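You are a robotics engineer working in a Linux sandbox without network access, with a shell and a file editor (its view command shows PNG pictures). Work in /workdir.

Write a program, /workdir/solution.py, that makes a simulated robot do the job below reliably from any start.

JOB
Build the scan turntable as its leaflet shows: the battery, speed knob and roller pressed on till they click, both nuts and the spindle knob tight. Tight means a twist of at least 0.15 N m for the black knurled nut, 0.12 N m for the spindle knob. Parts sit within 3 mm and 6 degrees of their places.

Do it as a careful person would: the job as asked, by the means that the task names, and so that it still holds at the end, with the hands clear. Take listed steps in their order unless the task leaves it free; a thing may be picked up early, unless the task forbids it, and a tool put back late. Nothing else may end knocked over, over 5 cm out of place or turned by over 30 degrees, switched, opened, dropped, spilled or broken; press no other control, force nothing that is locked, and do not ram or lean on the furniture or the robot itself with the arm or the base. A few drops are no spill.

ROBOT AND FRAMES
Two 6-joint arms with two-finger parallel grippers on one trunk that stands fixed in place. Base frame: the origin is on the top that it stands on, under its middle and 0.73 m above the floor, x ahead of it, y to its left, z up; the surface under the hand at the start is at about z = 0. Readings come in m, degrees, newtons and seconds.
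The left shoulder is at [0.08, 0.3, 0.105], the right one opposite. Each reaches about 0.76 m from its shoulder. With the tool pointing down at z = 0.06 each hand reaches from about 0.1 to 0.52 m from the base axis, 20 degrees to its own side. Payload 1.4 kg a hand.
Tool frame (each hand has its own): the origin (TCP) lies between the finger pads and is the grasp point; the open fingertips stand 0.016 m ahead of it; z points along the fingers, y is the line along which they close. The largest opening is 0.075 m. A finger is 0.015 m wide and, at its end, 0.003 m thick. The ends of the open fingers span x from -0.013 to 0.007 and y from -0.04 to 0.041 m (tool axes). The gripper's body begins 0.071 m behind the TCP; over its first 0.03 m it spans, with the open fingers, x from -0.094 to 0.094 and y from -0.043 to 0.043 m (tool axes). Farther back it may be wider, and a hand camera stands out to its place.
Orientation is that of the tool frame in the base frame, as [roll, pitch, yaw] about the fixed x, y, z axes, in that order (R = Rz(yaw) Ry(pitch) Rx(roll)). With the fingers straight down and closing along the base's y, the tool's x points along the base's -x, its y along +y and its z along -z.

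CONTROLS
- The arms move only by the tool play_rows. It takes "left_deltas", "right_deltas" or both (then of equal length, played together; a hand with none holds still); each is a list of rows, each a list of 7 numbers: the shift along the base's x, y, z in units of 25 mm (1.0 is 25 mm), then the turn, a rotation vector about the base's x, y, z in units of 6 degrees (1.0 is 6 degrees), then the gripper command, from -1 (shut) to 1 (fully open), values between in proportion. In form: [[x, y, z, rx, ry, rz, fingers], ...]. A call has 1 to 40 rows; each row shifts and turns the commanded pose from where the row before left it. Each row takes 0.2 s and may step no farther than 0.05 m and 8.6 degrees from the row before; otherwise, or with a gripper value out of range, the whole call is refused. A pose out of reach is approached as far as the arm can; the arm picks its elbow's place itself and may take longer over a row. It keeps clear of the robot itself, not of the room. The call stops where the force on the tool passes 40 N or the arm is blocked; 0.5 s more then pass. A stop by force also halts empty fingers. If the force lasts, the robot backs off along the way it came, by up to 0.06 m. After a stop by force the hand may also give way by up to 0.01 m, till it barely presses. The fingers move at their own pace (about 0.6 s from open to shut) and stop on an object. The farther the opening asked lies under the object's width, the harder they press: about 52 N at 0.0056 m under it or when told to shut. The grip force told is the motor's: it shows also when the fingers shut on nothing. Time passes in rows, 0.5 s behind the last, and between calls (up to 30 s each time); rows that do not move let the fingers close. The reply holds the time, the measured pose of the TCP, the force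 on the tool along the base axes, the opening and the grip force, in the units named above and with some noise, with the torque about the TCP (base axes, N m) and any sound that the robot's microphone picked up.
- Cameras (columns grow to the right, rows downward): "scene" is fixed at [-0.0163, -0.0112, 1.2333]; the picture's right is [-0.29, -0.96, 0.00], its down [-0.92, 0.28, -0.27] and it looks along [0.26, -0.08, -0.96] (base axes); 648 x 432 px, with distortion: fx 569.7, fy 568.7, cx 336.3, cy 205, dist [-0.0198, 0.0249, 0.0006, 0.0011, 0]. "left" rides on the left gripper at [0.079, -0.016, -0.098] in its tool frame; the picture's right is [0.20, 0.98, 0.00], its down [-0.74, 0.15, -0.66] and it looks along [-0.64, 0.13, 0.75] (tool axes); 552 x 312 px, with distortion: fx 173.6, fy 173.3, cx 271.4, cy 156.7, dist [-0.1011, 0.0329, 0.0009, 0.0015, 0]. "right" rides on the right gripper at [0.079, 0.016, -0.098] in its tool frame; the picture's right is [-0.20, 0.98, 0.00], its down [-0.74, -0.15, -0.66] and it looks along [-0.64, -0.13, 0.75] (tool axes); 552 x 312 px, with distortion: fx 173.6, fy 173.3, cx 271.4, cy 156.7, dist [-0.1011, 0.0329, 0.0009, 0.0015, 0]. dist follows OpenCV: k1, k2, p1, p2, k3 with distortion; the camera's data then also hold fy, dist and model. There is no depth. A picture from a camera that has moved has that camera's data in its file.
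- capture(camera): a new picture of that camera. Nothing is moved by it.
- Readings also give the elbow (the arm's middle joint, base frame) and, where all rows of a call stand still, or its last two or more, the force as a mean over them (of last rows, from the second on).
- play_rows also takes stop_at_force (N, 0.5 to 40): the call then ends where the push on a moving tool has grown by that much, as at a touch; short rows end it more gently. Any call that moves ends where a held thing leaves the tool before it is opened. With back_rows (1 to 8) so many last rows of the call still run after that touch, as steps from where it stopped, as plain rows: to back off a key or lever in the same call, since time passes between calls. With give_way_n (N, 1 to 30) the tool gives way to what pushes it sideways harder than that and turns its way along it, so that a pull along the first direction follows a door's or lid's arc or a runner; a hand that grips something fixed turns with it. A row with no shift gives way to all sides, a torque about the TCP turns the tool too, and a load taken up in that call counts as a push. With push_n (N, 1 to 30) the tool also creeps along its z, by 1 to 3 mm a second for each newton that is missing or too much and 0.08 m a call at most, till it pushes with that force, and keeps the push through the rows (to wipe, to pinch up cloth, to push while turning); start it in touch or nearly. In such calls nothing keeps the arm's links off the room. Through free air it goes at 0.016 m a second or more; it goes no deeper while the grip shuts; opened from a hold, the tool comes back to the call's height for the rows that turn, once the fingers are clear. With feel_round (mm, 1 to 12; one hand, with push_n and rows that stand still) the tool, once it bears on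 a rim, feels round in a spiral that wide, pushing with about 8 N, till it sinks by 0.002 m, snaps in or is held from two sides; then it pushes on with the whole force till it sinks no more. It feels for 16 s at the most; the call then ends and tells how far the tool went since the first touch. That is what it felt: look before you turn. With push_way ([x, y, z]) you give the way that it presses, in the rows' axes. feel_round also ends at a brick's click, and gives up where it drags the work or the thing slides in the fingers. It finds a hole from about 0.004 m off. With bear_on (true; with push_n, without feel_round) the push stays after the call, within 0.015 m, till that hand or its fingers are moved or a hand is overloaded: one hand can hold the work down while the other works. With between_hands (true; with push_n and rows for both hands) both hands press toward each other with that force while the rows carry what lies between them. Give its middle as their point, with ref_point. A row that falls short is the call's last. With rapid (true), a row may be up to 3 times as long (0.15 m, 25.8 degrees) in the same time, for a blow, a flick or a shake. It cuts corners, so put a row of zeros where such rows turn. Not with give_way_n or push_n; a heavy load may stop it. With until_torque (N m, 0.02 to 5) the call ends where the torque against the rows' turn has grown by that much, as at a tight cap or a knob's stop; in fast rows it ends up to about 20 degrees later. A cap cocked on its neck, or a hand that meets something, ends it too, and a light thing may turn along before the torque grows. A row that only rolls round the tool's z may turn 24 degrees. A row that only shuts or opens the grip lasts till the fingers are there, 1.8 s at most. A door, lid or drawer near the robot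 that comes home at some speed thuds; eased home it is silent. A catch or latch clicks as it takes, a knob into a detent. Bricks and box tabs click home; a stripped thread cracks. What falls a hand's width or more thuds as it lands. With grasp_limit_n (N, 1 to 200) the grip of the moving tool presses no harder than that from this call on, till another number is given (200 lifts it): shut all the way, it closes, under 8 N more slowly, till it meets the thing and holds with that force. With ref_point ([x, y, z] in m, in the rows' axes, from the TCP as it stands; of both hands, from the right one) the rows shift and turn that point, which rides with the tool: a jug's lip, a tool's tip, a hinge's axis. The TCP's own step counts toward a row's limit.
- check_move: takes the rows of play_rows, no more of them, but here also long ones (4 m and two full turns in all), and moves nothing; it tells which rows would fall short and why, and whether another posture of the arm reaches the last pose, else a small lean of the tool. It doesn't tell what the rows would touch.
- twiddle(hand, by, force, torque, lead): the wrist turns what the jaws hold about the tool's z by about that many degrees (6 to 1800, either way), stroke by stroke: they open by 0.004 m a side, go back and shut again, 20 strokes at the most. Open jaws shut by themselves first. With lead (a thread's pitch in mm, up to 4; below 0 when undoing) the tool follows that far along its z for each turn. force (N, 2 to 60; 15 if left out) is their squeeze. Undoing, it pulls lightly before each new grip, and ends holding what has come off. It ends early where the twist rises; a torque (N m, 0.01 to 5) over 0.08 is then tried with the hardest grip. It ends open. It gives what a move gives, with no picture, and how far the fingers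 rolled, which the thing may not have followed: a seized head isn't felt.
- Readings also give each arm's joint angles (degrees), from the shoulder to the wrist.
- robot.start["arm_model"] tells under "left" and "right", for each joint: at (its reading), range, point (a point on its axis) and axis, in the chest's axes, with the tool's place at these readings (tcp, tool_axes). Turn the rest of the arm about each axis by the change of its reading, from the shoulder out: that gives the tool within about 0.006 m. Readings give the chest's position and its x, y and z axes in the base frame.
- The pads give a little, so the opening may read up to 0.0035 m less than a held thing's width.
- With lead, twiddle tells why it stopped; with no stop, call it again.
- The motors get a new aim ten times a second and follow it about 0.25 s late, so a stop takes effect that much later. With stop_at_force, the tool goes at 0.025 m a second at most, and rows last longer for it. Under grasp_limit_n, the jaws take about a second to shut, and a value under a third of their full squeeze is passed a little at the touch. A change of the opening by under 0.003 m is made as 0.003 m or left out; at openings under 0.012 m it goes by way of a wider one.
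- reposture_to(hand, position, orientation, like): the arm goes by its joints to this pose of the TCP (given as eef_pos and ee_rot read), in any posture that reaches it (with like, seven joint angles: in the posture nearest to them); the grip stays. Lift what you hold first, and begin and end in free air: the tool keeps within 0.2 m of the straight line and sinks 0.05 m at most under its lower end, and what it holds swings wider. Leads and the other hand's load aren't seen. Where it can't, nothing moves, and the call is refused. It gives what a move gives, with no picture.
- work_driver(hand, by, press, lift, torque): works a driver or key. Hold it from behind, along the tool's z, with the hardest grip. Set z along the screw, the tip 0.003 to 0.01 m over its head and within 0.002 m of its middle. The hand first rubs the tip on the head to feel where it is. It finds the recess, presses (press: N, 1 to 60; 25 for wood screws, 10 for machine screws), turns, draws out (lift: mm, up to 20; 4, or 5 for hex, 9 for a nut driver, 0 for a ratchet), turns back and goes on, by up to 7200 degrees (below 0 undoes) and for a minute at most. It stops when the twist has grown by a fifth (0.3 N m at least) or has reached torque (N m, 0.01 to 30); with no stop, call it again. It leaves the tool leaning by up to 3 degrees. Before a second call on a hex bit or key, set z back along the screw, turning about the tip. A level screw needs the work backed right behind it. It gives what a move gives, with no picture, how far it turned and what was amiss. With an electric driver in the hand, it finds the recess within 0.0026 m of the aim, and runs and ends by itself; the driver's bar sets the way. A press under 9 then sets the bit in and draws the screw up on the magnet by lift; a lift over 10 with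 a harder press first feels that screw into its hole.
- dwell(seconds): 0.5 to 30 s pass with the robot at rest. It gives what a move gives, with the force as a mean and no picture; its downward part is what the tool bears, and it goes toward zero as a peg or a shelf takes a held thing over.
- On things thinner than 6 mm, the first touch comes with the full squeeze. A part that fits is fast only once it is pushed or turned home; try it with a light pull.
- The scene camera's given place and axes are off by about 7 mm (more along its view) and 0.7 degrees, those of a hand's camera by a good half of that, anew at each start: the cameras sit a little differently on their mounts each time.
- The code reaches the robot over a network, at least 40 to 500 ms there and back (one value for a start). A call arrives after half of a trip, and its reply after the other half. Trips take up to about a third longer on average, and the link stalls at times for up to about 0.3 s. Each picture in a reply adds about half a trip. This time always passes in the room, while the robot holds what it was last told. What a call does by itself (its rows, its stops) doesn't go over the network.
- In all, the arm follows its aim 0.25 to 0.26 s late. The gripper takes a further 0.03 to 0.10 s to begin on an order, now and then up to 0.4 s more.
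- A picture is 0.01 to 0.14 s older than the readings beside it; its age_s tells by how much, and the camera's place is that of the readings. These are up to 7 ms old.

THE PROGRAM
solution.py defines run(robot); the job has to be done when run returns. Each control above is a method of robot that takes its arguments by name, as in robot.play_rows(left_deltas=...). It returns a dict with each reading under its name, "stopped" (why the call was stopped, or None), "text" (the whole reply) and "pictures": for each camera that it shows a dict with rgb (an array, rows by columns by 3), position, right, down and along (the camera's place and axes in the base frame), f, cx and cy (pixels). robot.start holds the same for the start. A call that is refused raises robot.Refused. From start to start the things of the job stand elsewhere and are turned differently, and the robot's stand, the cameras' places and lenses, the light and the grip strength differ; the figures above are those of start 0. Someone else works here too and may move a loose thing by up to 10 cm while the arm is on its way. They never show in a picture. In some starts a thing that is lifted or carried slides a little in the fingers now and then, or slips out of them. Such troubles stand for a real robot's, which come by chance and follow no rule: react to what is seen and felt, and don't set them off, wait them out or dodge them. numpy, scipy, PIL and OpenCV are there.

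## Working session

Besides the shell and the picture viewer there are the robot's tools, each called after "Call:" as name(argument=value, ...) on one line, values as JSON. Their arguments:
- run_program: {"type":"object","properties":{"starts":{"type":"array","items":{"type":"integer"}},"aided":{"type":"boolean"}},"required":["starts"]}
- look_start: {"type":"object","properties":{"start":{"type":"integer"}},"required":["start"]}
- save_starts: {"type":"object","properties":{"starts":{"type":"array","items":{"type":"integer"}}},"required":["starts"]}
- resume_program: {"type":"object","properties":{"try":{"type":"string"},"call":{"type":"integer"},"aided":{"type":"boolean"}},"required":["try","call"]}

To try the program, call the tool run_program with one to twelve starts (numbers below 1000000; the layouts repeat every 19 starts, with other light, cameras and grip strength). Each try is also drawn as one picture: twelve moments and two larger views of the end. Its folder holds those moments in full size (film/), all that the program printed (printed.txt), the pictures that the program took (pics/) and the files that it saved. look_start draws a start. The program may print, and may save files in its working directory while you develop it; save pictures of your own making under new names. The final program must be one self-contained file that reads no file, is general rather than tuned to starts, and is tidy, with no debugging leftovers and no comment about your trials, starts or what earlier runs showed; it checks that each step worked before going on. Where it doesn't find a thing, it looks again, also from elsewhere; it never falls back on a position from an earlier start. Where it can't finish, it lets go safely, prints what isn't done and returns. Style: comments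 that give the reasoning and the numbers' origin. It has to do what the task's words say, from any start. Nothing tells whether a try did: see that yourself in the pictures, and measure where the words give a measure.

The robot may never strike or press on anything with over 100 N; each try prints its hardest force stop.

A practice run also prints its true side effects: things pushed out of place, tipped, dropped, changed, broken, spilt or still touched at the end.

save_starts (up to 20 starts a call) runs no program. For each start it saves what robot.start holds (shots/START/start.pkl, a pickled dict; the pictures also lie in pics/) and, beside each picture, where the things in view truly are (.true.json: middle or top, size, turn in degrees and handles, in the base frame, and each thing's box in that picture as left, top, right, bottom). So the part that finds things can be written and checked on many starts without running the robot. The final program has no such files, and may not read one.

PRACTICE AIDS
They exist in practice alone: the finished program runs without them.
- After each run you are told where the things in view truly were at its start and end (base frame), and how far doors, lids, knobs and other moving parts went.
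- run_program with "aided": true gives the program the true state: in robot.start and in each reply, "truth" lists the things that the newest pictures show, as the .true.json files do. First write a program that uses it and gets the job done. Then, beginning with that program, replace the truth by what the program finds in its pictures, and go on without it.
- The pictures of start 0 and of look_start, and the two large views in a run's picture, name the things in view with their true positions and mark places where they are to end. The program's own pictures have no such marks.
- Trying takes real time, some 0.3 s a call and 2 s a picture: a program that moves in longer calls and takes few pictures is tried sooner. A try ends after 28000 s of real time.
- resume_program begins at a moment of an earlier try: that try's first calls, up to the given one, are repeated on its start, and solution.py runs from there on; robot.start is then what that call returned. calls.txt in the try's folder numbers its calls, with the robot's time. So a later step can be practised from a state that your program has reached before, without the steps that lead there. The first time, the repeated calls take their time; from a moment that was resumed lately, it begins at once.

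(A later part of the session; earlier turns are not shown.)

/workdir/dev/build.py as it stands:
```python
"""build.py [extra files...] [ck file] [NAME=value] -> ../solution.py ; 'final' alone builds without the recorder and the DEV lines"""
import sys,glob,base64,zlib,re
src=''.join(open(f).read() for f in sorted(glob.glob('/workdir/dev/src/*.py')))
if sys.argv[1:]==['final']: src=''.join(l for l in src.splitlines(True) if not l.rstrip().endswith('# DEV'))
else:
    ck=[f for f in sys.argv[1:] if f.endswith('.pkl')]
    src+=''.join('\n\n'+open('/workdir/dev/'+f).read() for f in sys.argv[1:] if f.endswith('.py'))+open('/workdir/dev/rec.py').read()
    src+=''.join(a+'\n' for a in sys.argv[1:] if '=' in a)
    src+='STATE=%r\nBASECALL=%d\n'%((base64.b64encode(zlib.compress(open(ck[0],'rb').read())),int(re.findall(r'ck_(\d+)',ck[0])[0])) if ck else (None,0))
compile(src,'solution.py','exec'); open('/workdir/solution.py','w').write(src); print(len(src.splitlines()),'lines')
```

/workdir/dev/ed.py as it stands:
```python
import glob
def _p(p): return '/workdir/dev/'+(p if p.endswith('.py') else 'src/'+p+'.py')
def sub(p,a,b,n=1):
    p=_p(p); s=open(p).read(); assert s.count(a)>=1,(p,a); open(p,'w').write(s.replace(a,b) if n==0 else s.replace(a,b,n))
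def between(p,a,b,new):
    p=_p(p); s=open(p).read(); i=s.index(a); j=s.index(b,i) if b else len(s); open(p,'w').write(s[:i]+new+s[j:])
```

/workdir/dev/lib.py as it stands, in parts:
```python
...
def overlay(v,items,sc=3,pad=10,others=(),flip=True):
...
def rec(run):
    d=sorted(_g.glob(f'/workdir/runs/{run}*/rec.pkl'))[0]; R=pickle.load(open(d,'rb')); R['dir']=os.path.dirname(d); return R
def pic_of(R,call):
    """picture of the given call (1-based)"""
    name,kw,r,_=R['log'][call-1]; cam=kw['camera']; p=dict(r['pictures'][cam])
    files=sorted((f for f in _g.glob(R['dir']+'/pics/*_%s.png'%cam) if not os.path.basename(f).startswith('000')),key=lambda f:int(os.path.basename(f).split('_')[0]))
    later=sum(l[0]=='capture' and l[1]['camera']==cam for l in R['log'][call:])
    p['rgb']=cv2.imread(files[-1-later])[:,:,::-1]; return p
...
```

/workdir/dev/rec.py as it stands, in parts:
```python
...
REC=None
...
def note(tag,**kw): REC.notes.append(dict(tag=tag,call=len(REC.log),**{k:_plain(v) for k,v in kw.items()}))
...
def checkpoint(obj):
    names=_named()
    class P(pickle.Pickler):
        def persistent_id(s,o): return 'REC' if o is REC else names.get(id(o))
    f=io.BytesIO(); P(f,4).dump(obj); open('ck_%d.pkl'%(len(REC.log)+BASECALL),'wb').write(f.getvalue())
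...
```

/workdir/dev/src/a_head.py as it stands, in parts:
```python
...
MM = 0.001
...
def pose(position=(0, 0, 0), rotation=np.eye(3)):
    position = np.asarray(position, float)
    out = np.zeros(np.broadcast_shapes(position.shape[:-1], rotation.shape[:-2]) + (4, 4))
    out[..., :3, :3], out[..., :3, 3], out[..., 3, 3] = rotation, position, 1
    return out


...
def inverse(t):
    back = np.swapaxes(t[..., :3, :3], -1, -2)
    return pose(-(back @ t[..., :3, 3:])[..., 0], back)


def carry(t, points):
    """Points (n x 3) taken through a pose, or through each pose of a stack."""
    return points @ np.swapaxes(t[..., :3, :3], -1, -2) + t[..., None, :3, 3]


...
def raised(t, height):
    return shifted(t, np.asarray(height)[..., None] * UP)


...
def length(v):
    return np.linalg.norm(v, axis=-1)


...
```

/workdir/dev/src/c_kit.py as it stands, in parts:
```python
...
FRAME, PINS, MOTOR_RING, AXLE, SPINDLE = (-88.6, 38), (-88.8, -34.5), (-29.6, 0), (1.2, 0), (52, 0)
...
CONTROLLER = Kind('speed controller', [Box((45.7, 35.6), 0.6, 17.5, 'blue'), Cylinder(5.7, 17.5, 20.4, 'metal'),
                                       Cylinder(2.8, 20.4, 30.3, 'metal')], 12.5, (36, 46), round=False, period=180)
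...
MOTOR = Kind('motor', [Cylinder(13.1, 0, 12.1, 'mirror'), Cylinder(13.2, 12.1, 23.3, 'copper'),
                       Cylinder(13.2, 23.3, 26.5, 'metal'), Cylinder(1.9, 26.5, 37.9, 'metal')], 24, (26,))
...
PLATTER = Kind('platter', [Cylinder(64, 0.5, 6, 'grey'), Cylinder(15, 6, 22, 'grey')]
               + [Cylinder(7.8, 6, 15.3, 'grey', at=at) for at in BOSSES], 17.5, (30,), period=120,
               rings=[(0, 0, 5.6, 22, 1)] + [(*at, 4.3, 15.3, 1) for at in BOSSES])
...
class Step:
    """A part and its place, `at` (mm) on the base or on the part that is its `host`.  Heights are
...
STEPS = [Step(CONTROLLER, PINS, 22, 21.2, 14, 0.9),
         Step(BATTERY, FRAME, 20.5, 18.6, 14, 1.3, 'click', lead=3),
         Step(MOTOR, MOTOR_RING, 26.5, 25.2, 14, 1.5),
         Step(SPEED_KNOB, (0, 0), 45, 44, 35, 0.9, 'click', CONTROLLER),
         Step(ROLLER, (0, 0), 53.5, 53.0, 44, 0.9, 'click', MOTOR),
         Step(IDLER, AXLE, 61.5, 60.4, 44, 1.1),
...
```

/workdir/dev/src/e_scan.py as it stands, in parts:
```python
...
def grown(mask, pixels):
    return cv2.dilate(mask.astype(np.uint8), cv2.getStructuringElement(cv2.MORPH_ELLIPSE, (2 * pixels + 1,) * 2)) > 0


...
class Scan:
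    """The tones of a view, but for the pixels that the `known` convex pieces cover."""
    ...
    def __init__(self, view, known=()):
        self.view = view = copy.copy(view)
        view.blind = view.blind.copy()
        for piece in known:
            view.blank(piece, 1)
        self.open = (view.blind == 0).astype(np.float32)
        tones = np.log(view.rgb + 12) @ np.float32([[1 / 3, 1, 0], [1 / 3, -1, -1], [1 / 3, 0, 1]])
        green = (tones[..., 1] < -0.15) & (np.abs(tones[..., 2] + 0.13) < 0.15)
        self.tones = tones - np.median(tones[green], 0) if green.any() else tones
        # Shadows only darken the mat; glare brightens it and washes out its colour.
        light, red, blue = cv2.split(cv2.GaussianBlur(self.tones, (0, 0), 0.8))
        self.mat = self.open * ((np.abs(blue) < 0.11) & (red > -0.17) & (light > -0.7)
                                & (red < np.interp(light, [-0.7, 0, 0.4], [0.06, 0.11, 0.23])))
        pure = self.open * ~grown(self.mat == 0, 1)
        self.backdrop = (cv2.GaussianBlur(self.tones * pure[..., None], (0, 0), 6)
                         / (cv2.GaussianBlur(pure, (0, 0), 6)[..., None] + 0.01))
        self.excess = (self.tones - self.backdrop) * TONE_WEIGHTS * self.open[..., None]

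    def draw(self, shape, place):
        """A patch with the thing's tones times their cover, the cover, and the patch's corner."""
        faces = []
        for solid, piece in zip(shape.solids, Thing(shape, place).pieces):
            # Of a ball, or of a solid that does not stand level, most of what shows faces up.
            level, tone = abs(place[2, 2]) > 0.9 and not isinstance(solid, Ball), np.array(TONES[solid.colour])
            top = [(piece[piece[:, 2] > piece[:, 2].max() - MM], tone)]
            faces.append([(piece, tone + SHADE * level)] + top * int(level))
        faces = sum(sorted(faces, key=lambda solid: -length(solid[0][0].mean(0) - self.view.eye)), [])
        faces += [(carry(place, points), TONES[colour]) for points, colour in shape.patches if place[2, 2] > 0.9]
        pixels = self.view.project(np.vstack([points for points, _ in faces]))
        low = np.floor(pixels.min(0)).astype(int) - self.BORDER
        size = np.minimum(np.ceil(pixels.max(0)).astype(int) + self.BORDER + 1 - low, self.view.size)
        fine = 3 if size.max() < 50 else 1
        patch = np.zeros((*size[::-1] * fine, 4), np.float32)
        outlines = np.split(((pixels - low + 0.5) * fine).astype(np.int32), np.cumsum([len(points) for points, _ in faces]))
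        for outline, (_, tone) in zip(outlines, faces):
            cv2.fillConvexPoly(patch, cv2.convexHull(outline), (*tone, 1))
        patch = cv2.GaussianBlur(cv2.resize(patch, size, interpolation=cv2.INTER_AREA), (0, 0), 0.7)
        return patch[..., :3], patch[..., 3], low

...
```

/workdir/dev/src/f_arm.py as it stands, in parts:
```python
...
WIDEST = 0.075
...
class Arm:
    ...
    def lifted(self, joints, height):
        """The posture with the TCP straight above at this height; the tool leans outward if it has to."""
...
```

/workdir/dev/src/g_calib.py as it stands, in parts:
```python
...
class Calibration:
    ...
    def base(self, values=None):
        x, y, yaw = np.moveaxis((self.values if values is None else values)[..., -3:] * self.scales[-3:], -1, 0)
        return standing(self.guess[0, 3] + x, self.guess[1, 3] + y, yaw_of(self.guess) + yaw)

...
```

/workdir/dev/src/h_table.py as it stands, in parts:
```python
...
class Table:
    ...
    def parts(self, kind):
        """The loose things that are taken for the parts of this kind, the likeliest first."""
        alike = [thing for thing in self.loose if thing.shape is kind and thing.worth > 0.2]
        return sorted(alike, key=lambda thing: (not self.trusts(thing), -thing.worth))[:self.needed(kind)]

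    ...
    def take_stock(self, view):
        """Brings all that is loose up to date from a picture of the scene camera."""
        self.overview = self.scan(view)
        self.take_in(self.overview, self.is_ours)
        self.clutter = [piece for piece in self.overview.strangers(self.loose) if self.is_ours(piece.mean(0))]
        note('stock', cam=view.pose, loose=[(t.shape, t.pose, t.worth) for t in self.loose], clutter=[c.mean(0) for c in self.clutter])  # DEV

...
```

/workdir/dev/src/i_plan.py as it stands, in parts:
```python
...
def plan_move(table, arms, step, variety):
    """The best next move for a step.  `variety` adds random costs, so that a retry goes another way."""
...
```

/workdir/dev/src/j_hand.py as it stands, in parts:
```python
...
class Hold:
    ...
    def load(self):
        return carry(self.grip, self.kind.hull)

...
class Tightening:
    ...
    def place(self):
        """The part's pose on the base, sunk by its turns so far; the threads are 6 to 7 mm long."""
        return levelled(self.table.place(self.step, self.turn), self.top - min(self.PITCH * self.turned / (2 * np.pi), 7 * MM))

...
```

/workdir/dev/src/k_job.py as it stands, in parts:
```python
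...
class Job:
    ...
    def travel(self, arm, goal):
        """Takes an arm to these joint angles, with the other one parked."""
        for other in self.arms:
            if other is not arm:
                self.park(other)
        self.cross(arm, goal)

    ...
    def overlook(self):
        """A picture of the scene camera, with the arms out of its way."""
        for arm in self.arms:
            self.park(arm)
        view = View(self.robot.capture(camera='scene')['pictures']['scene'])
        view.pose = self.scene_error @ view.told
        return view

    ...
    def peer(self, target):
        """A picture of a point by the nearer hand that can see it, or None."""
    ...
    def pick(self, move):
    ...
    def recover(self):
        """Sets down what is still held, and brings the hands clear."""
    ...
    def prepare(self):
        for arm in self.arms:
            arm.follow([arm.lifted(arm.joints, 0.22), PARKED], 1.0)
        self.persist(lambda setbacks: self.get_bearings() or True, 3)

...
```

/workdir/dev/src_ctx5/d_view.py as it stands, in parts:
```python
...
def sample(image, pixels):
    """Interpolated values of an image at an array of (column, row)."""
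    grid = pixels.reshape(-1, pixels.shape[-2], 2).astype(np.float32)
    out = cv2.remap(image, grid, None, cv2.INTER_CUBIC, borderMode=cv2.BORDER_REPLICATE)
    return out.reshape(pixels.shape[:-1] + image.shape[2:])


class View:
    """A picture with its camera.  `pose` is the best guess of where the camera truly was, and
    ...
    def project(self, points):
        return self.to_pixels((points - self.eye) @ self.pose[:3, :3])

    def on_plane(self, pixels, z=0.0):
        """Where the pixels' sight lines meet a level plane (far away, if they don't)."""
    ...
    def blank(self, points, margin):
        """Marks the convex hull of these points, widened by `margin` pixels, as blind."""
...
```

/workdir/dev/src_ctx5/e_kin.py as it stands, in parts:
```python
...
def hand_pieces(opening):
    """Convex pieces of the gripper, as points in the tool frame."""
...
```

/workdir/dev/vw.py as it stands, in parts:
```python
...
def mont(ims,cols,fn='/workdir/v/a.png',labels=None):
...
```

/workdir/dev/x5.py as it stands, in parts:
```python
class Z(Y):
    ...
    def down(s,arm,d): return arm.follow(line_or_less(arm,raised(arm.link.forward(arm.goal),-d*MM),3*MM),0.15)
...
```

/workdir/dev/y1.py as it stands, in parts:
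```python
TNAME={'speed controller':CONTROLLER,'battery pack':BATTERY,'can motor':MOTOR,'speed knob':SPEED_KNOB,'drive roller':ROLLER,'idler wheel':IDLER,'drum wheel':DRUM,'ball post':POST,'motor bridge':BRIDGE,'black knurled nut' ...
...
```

```bash
cd /workdir/dev; cat > t91.py <<'E'
"""stock regression: first stock picture of each run, the true parts' worth"""
from t69 import *
def job0(R):
    class U(pickle.Unpickler):
        def persistent_load(s,k): return None if k=='REC' else globals()[k]
    return U(open(min(glob.glob(R['dir']+'/ck_*.pkl'),key=lambda f:int(f.split('_')[-1][:-4])),'rb')).load()
if __name__=='__main__':
  W=[]
  for d in sorted(glob.glob('/workdir/runs/03[12]_*/ck_*'),key=os.path.dirname)[::1]:
    d=os.path.dirname(d)
    if d in W: continue
    W.append(d); R=rec(os.path.basename(d)); J=job0(R); tb=J.table; n=next(n for n in R['notes'] if n['tag']=='stock')
    v=View(pic_of(R,n['call'])); v.pose=n['cam']; tb.loose=[]; tb.take_stock(v); o=[]
    for t in R['log'][n['call']-1][2]['truth']:
        if t['name'] not in TNAME: continue
        s=[s for s in tb.loose if length(s.pose[:2,3]-t['centre'][:2])<0.015]
        if not s or s[0].shape is not TNAME[t['name']] or s[0].worth<0.7: o.append('%s(%.0f,%.0f):%s'%(t['name'][-6:],*np.array(t['centre'][:2])*1e3,'%s %.2f'%(s[0].shape.name[-4:],s[0].worth) if s else '-'))
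    print(os.path.basename(d)[1:],' '.join(o))
E
python t91.py > /tmp/a.txt; python - <<'E'
from ed import *
sub('e_scan',"""        self.open = (view.blind == 0).astype(np.float32)
        tones =""","""        tones =""")
sub('e_scan',"""        self.mat = self.open * (""","""        self.open = np.float32((view.blind == 0) & ~self.yellow_line((blue < -0.5) & (np.abs(red - 0.3) < 0.35)))
        self.mat = self.open * (""")
sub('e_scan',"""    def draw(self""",'''    def yellow_line(self, yellow):
        """The pixels of the line on the mat.  The idler's hub is yellow too, but only 35 mm wide."""
        labels = ndimage.label(yellow)[0]
        corners = [[[across.start, down.start], [across.stop, down.stop]] for down, across in ndimage.find_objects(labels)]
        long = [label for label, ends in enumerate(corners, 1) if length(np.subtract(*self.view.on_plane(ends))) > 0.08]
        return grown(np.isin(labels, long), 2)

    def draw(self''')
E
python t91.py > /tmp/b.txt; diff /tmp/a.txt /tmp/b.txt; echo; cat /tmp/b.txt
```

```text
1c1
< 31_start20  wheel(495,321):dler 0.67 l post(262,-161):post 0.63 y pack(488,148):tery 0.65
---
> 31_start20  wheel(495,321):- l post(262,-161):post 0.63 y pack(488,148):tery 0.65
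3,4c3,4
< 31_start23 roller(297,291):ller 0.67  wheel(535,243):-  wheel(377,129):- l post(130,-345):post 0.62 er peg(252,57):- y pack(438,292):- d knob(463,136):- roller(227,197):-
< 31_start25 roller(441,404):ller 0.66 l post(97,-99):post 0.55 y pack(243,69):tery 0.62
---
> 31_start23  wheel(535,243):-  wheel(377,129):- l post(130,-345):post 0.62 er peg(252,57):- y pack(438,292):- d knob(463,136):- roller(227,197):-
> 31_start25 l post(97,-99):post 0.55 y pack(243,69):tery 0.62
6,7c6,7
< 31_start29 bridge(507,303):idge 0.40
< 31_start30  wheel(522,318):dler 0.63 l post(193,-289):post 0.69 y pack(269,283):tery 0.55
---
> 31_start29 bridge(507,303):idge 0.64
> 31_start30  wheel(522,318):- l post(193,-289):post 0.69 y pack(269,283):tery 0.65
11,13c11,13
< 31_start36 l post(228,-448):- bridge(404,170):idge 0.64 er peg(182,-355):- y pack(537,204):tery 0.51
< 31_start37  wheel(316,297):dler 0.66 l post(230,-145):post 0.51 y pack(124,121):tery 0.57
< 32_start20  wheel(495,321):dler 0.67 l post(262,-161):post 0.63 y pack(488,148):tery 0.66
---
> 31_start36 l post(228,-448):- er peg(182,-355):-
> 31_start37  wheel(316,297):- l post(230,-145):post 0.51 y pack(124,121):tery 0.57
> 32_start20  wheel(495,321):- l post(262,-161):post 0.63 y pack(488,148):tery 0.66
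16c16
< 32_start24  wheel(470,299):drum 0.69 l post(131,-163):post 0.68 y pack(324,326):tery 0.46
---
> 32_start24 l post(131,-163):post 0.68 y pack(324,326):tery 0.62
18,21c18,21
< 32_start27  wheel(481,264):dler 0.68 l post(147,-250):post 0.59 y pack(296,238):tery 0.65
< 32_start29 bridge(507,303):idge 0.40
< 32_start30  wheel(522,318):dler 0.63 l post(193,-289):post 0.67 y pack(269,283):tery 0.56
< 32_start31  wheel(398,408):dler 0.56 l post(220,-88):post 0.50 l post(157,-205):post 0.55
---
> 32_start27  wheel(481,264):- l post(147,-250):post 0.59 y pack(296,238):tery 0.68
> 32_start29 bridge(507,303):idge 0.64
> 32_start30  wheel(522,318):- l post(193,-289):post 0.67 y pack(269,283):tery 0.65
> 32_start31  wheel(398,408):dler 0.65 l post(220,-88):post 0.50 l post(157,-205):post 0.55
23,24c23,24
< 32_start36 l post(228,-448):- bridge(404,170):idge 0.64 er peg(182,-355):- y pack(537,204):tery 0.52
< 32_start37  wheel(316,297):dler 0.66 l post(230,-145):post 0.49 y pack(124,121):tery 0.58
---
> 32_start36 l post(228,-448):- er peg(182,-355):-
> 32_start37  wheel(316,297):- l post(230,-145):post 0.49 y pack(124,121):tery 0.58

31_start20  wheel(495,321):- l post(262,-161):post 0.63 y pack(488,148):tery 0.65
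31_start22 l post(161,-404):- l post(244,7):post 0.69 l post(228,-195):post 0.69 er peg(214,-333):- y pack(326,128):tery 0.68
31_start23  wheel(535,243):-  wheel(377,129):- l post(130,-345):post 0.62 er peg(252,57):- y pack(438,292):- d knob(463,136):- roller(227,197):-
31_start25 l post(97,-99):post 0.55 y pack(243,69):tery 0.62
31_start28 y pack(178,45):tery 0.69
31_start29 bridge(507,303):idge 0.64
31_start30  wheel(522,318):- l post(193,-289):post 0.69 y pack(269,283):tery 0.65
31_start32 l post(141,-370):- y pack(201,105):tery 0.67
31_start34  wheel(605,41):dler 0.46  wheel(271,100):drum 0.60 l post(511,-344):nut 0.69 bridge(440,-8):-
31_start35 l post(188,-461):- l post(114,-450):- er peg(359,-510): peg 0.64
31_start36 l post(228,-448):- er peg(182,-355):-
31_start37  wheel(316,297):- l post(230,-145):post 0.51 y pack(124,121):tery 0.57
32_start20  wheel(495,321):- l post(262,-161):post 0.63 y pack(488,148):tery 0.66
32_start21 l post(320,79):post 0.63
32_start23 roller(297,291):ller 0.66  wheel(535,243):-  wheel(377,129):- l post(130,-345):post 0.66 er peg(252,57):- y pack(438,292):- d knob(463,136):- roller(227,197):-
32_start24 l post(131,-163):post 0.68 y pack(324,326):tery 0.62
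32_start26 l post(219,-101):post 0.54 l post(402,-418):post 0.49 l post(377,-255):post 0.65 y pack(313,211):tery 0.65
32_start27  wheel(481,264):- l post(147,-250):post 0.59 y pack(296,238):tery 0.68
32_start29 bridge(507,303):idge 0.64
32_start30  wheel(522,318):- l post(193,-289):post 0.67 y pack(269,283):tery 0.65
32_start31  wheel(398,408):dler 0.65 l post(220,-88):post 0.50 l post(157,-205):post 0.55
32_start32 l post(141,-370):- y pack(201,105):tery 0.67
32_start36 l post(228,-448):- er peg(182,-355):-
32_start37  wheel(316,297):- l post(230,-145):post 0.49 y pack(124,121):tery 0.58
```

```bash
cd /workdir/dev; sed -n '/^class Scan/,/def draw/p' src/e_scan.py; python - <<'E'
from t91 import *
for run in '032_start20','032_start27':
    R=rec(run); n=next(n for n in R['notes'] if n['tag']=='stock'); v=View(pic_of(R,n['call'])); v.pose=n['cam']; s=Scan(v)
    t=[t for t in R['log'][n['call']-1][2]['truth'] if 'idler' in t['name']][0]
    P=np.array([[t['centre'][0]+d,t['centre'][1]-0.01*0,0.012] for d in np.arange(-0.04,0.041,0.002)]); T=sample(cv2.GaussianBlur(s.tones,(0,0),0.8),v.project(P)[None])[0]
    print(T.T)
E
```

```text
class Scan:
    """The tones of a view, but for the pixels that the `known` convex pieces cover."""
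    BORDER = 4

    def __init__(self, view, known=()):
        self.view = view = copy.copy(view)
        view.blind = view.blind.copy()
        for piece in known:
            view.blank(piece, 1)
        tones = np.log(view.rgb + 12) @ np.float32([[1 / 3, 1, 0], [1 / 3, -1, -1], [1 / 3, 0, 1]])
        green = (tones[..., 1] < -0.15) & (np.abs(tones[..., 2] + 0.13) < 0.15)
        self.tones = tones - np.median(tones[green], 0) if green.any() else tones
        # Shadows only darken the mat; glare brightens it and washes out its colour.
        light, red, blue = cv2.split(cv2.GaussianBlur(self.tones, (0, 0), 0.8))
        self.open = np.float32((view.blind == 0) & ~self.yellow_line((blue < -0.5) & (np.abs(red - 0.3) < 0.35)))
        self.mat = self.open * ((np.abs(blue) < 0.11) & (red > -0.17) & (light > -0.7)
                                & (red < np.interp(light, [-0.7, 0, 0.4], [0.06, 0.11, 0.23])))
        pure = self.open * ~grown(self.mat == 0, 1)
        self.backdrop = (cv2.GaussianBlur(self.tones * pure[..., None], (0, 0), 6)
                         / (cv2.GaussianBlur(pure, (0, 0), 6)[..., None] + 0.01))
        self.excess = (self.tones - self.backdrop) * TONE_WEIGHTS * self.open[..., None]

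    def yellow_line(self, yellow):
        """The pixels of the line on the mat.  The idler's hub is yellow too, but only 35 mm wide."""
        labels = ndimage.label(yellow)[0]
        corners = [[[across.start, down.start], [across.stop, down.stop]] for down, across in ndimage.find_objects(labels)]
        long = [label for label, ends in enumerate(corners, 1) if length(np.subtract(*self.view.on_plane(ends))) > 0.08]
        return grown(np.isin(labels, long), 2)

    def draw(self, shape, place):
[[-0.1 -0.1 -0.1 -0.1 -0.1 -0.1 -0.1 -0.1 -0.3 -0.6 -1.  -1.2 -1.1 -0.8 -0.4 -0.1 -0.1 -0.1 -0.1 -0.3 -0.6 -0.9 -1.  -0.8 -0.5 -0.2 -0.1 -0.1 -0.1 -0.1 -0.3 -0.6 -0.7 -0.6 -0.3 -0.2 -0.1 -0.1 -0.1
  -0.  -0. ]
 [ 0.5  0.5  0.5  0.5  0.5  0.5  0.4  0.4  0.4  0.4  0.4  0.4  0.4  0.5  0.5  0.5  0.5  0.5  0.5  0.5  0.6  0.6  0.6  0.6  0.6  0.5  0.5  0.5  0.5  0.5  0.5  0.5  0.5  0.5  0.5  0.5  0.5  0.5  0.5
   0.4  0.4]
 [-0.8 -0.8 -0.8 -0.8 -0.9 -0.8 -0.8 -0.7 -0.6 -0.6 -0.5 -0.5 -0.5 -0.6 -0.7 -0.8 -1.  -1.1 -1.2 -1.2 -1.4 -1.4 -1.4 -1.4 -1.3 -1.1 -1.1 -1.2 -1.1 -1.  -1.  -1.1 -1.1 -1.  -0.8 -0.8 -0.8 -0.9 -0.9
  -0.9 -0.8]]
[[-0.1 -0.1 -0.1 -0.2 -0.2 -0.2 -0.2 -0.3 -0.5 -0.8 -1.  -1.  -0.8 -0.5 -0.2 -0.  -0.  -0.1 -0.2 -0.5 -0.9 -1.  -0.9 -0.6 -0.2 -0.1 -0.1 -0.1 -0.1 -0.2 -0.5 -0.8 -0.7 -0.5 -0.3 -0.2 -0.2 -0.2 -0.2
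  -0.1 -0.1]
 [ 0.3  0.2  0.3  0.3  0.3  0.3  0.3  0.3  0.2  0.2  0.3  0.3  0.4  0.5  0.5  0.5  0.5  0.5  0.5  0.5  0.6  0.6  0.6  0.5  0.5  0.5  0.5  0.5  0.5  0.5  0.5  0.4  0.3  0.3  0.3  0.3  0.3  0.3  0.3
   0.3  0.3]
 [-0.3 -0.3 -0.3 -0.4 -0.4 -0.4 -0.3 -0.3 -0.2 -0.2 -0.1 -0.2 -0.4 -0.6 -0.7 -0.9 -1.  -1.1 -1.1 -1.3 -1.5 -1.5 -1.4 -1.3 -1.1 -1.1 -1.1 -1.1 -1.  -0.9 -0.8 -0.8 -0.7 -0.5 -0.4 -0.4 -0.4 -0.4 -0.4
  -0.4 -0.4]]
```

```bash
cd /workdir/dev; python - <<'E'
from ed import *
sub('e_scan',"        self.open = np.float32((view.blind == 0) & ~self.yellow_line((blue < -0.5) & (np.abs(red - 0.3) < 0.35)))\n","""        yellow = (blue < -0.5) & (np.abs(red - 0.3) < 0.35) & (light > -0.38)
        self.open = np.float32((view.blind == 0) & ~self.yellow_line(yellow))
""")
E
python t91.py > /tmp/b.txt; diff /tmp/a.txt /tmp/b.txt | grep '^>' | cut -c1-150;  python t70.py 032_start24 032_start20 032_start27 2>&1 | grep -v unlisted | tail -30
```

```text
> 31_start20 l post(262,-161):post 0.63 y pack(488,148):tery 0.65
> 31_start23  wheel(535,243):-  wheel(377,129):- l post(130,-345):post 0.62 er peg(252,57):- y pack(438,292):- d knob(463,136):- roller(227,197):-
> 31_start25 l post(97,-99):post 0.55 y pack(243,69):tery 0.62
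> 31_start29 bridge(507,303):idge 0.64
> 31_start30 l post(193,-289):post 0.69 y pack(269,283):tery 0.65
> 31_start36 l post(228,-448):- er peg(182,-355):-
> 31_start37 l post(230,-145):post 0.51 y pack(124,121):tery 0.57
> 32_start20 l post(262,-161):post 0.63 y pack(488,148):tery 0.66
> 32_start24 l post(131,-163):post 0.68 y pack(324,326):tery 0.62
> 32_start27 l post(147,-250):post 0.59 y pack(296,238):tery 0.68
> 32_start29 bridge(507,303):idge 0.64
> 32_start30 l post(193,-289):post 0.67 y pack(269,283):tery 0.65
> 32_start31  wheel(398,408):dler 0.65 l post(220,-88):post 0.50 l post(157,-205):post 0.55
> 32_start36 l post(228,-448):- er peg(182,-355):-
> 32_start37 l post(230,-145):post 0.49 y pack(124,121):tery 0.58
   97 true marker peg > marker peg s1.90 m0.88 [ 7.  -0.8  1.1] | was marker peg m0.87 d 306
   113 true drum wheel > drum s0.58 m0.79 [1.4 0.6 0.3] | was drum m0.79 d 199
   113 true can motor > motor s1.27 m0.57 [ 2.  -0.4  0.1] | was motor m0.67 d 204
   246 true battery pack > battery s1.02 m0.43 [0.4 3.  0.7] | was battery m0.45 d 208
   289 true battery pack > battery s0.98 m0.45 [ 2.3 -8.8  0. ] | was battery m0.28 d 254
032_start24 130 0.37 s each
032_start20 33 0.37 s each
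032_start27 35 0.37 s each
```

```bash
cd /workdir/dev; python - <<'E'
from t69 import *
R=rec('032_start24'); T=[]
for c,k in (113,'drum'),(113,'motor'),(246,'battery'),(289,'battery'):
    n=next(n for n in R['notes'] if n['tag']=='ident' and n['call']==c and n['kind']==k)
    v=View(pic_of(R,c)); v.pose=n['cam']
    for piece in hand_pieces(n['w']): v.blank(carry(n['tool'],piece),3)
    T.append(overlay(v,[(KIND[k],n['pose'])],4,35))
mont(T,4)
E
```

```text
(no output)
```

View /workdir/v/a.png

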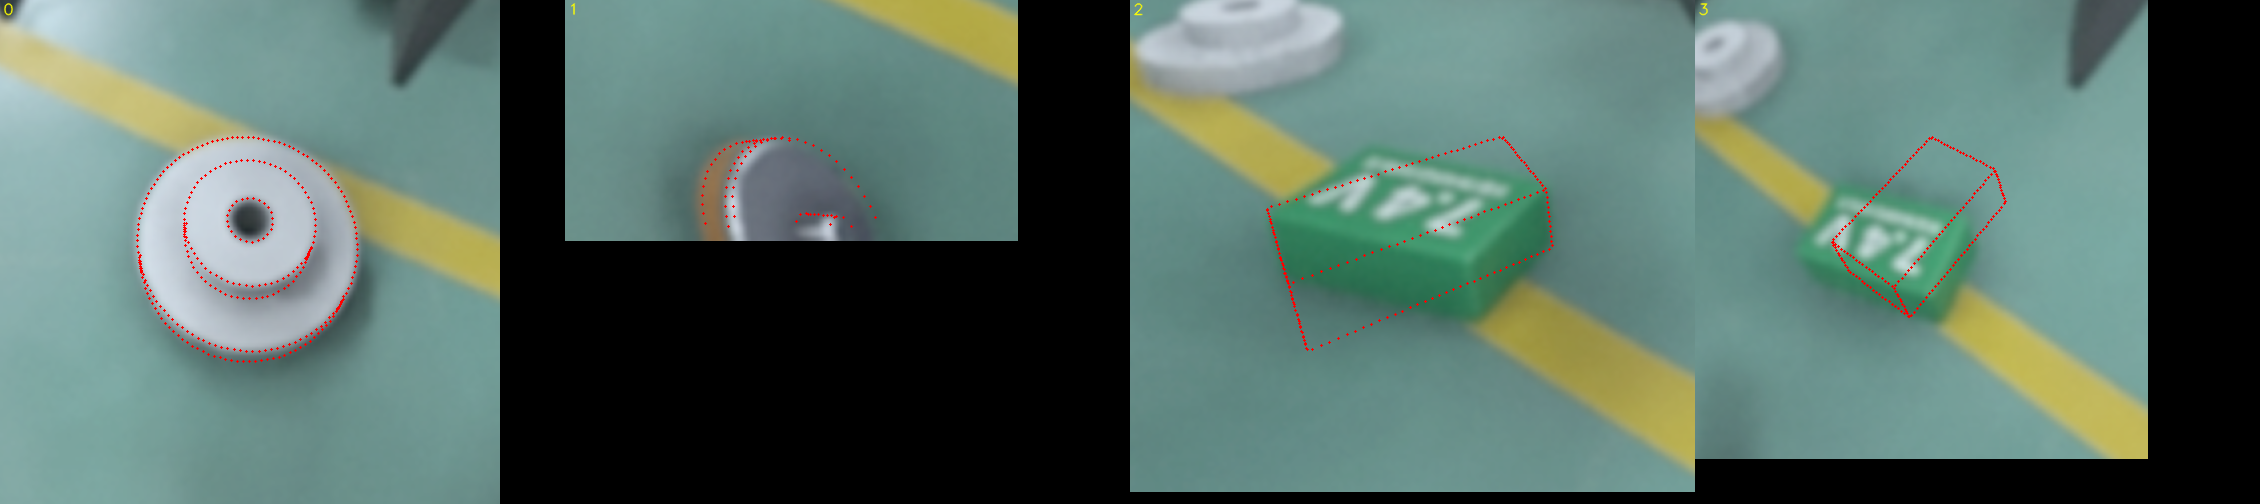

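```bash
cd /workdir/dev; cat > y2.py <<'E'
# drop experiment: each part is let slip on its way to the base
def drop_during(arm,rng,action):
    rows0=arm.rows; state=dict(done=False)
    def rows(course,span):
        r,c=rows0(course,span)
        if not state['done'] and len(r)>6:
            k=int(rng.integers(2,len(r))); state['done']=True; note('drop',row=k,of=len(r))
            arm.span=arm.opening+0.012
            for x in r[k:]: x[6]=2*arm.span/WIDEST-1
        return r,c
    arm.rows=rows
    try: action()
    finally: del arm.rows
class DropJob(Job):
    def run(s):
        s.prepare(); checkpoint(s); rng=np.random.default_rng(int(abs(s.table.base[0,3])*1e6))
        for i in rng.permutation([0,1,2,3,4,5,6,7,8,10,11,13,14,15,16]):
            st=STEPS[i]; kind=st.kind; step=Step(kind,np.array(st.at)/MM if not st.host else {CONTROLLER:PINS,MOTOR:MOTOR_RING,PLATTER:SPINDLE}[st.host],110,100,100,1)
            try:
                s.table.loose=[]; s.table.take_stock(s.overlook())
                if not any(map(s.table.trusts,s.table.parts(kind))): continue
                move=plan_move(s.table,s.arms,step,0); s.pick(move); arm=move.arm
                goal=arm.lifted(arm.link.inverse(raised(s.table.base@s.table.place(step,move.turn),0.01)@inverse(s.hold.grip)),0.15)
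                before=[t['centre'] for t in REC.truth if TNAME.get(t['name']) is kind]
                drop_during(arm,rng,lambda:s.travel(arm,goal)); s.hold=None; s.overlook()
                T=[t for t in REC.truth if TNAME.get(t['name']) is kind]
                old=[t.pose[:3,3] for t in s.table.loose if t.shape is kind]
                T=[t for t in T if t['tilt']>5 or all(length(o[:2]-t['centre'][:2])>0.012 for o in old)]
                note('fell',kind=kind,truth=T,cam=s.scene_error)
                print(kind.name[-4:],*['%d/%d'%(t['tilt'],t['foot_top_z'][0]*1e3) for t in T[:1]],end='; ')
                for t in T[:1]:
                    if t['tilt']>20 or t['foot_top_z'][0]>0.008:
                        for _ in range(2):
                            v=s.peer(np.array(t['centre']))
                            if v: note('peer',kind=kind,cam=v.pose,tool=v.arm.tool,w=v.arm.opening,base=s.table.base,truth=t)
            except (Setback,s.robot.Refused) as e:
                try: s.recover()
                except (Setback,s.robot.Refused): s.hold=None
def run(robot): DropJob(robot).run()
E
python build.py y1.py y2.py
```

```text
2402 lines
```

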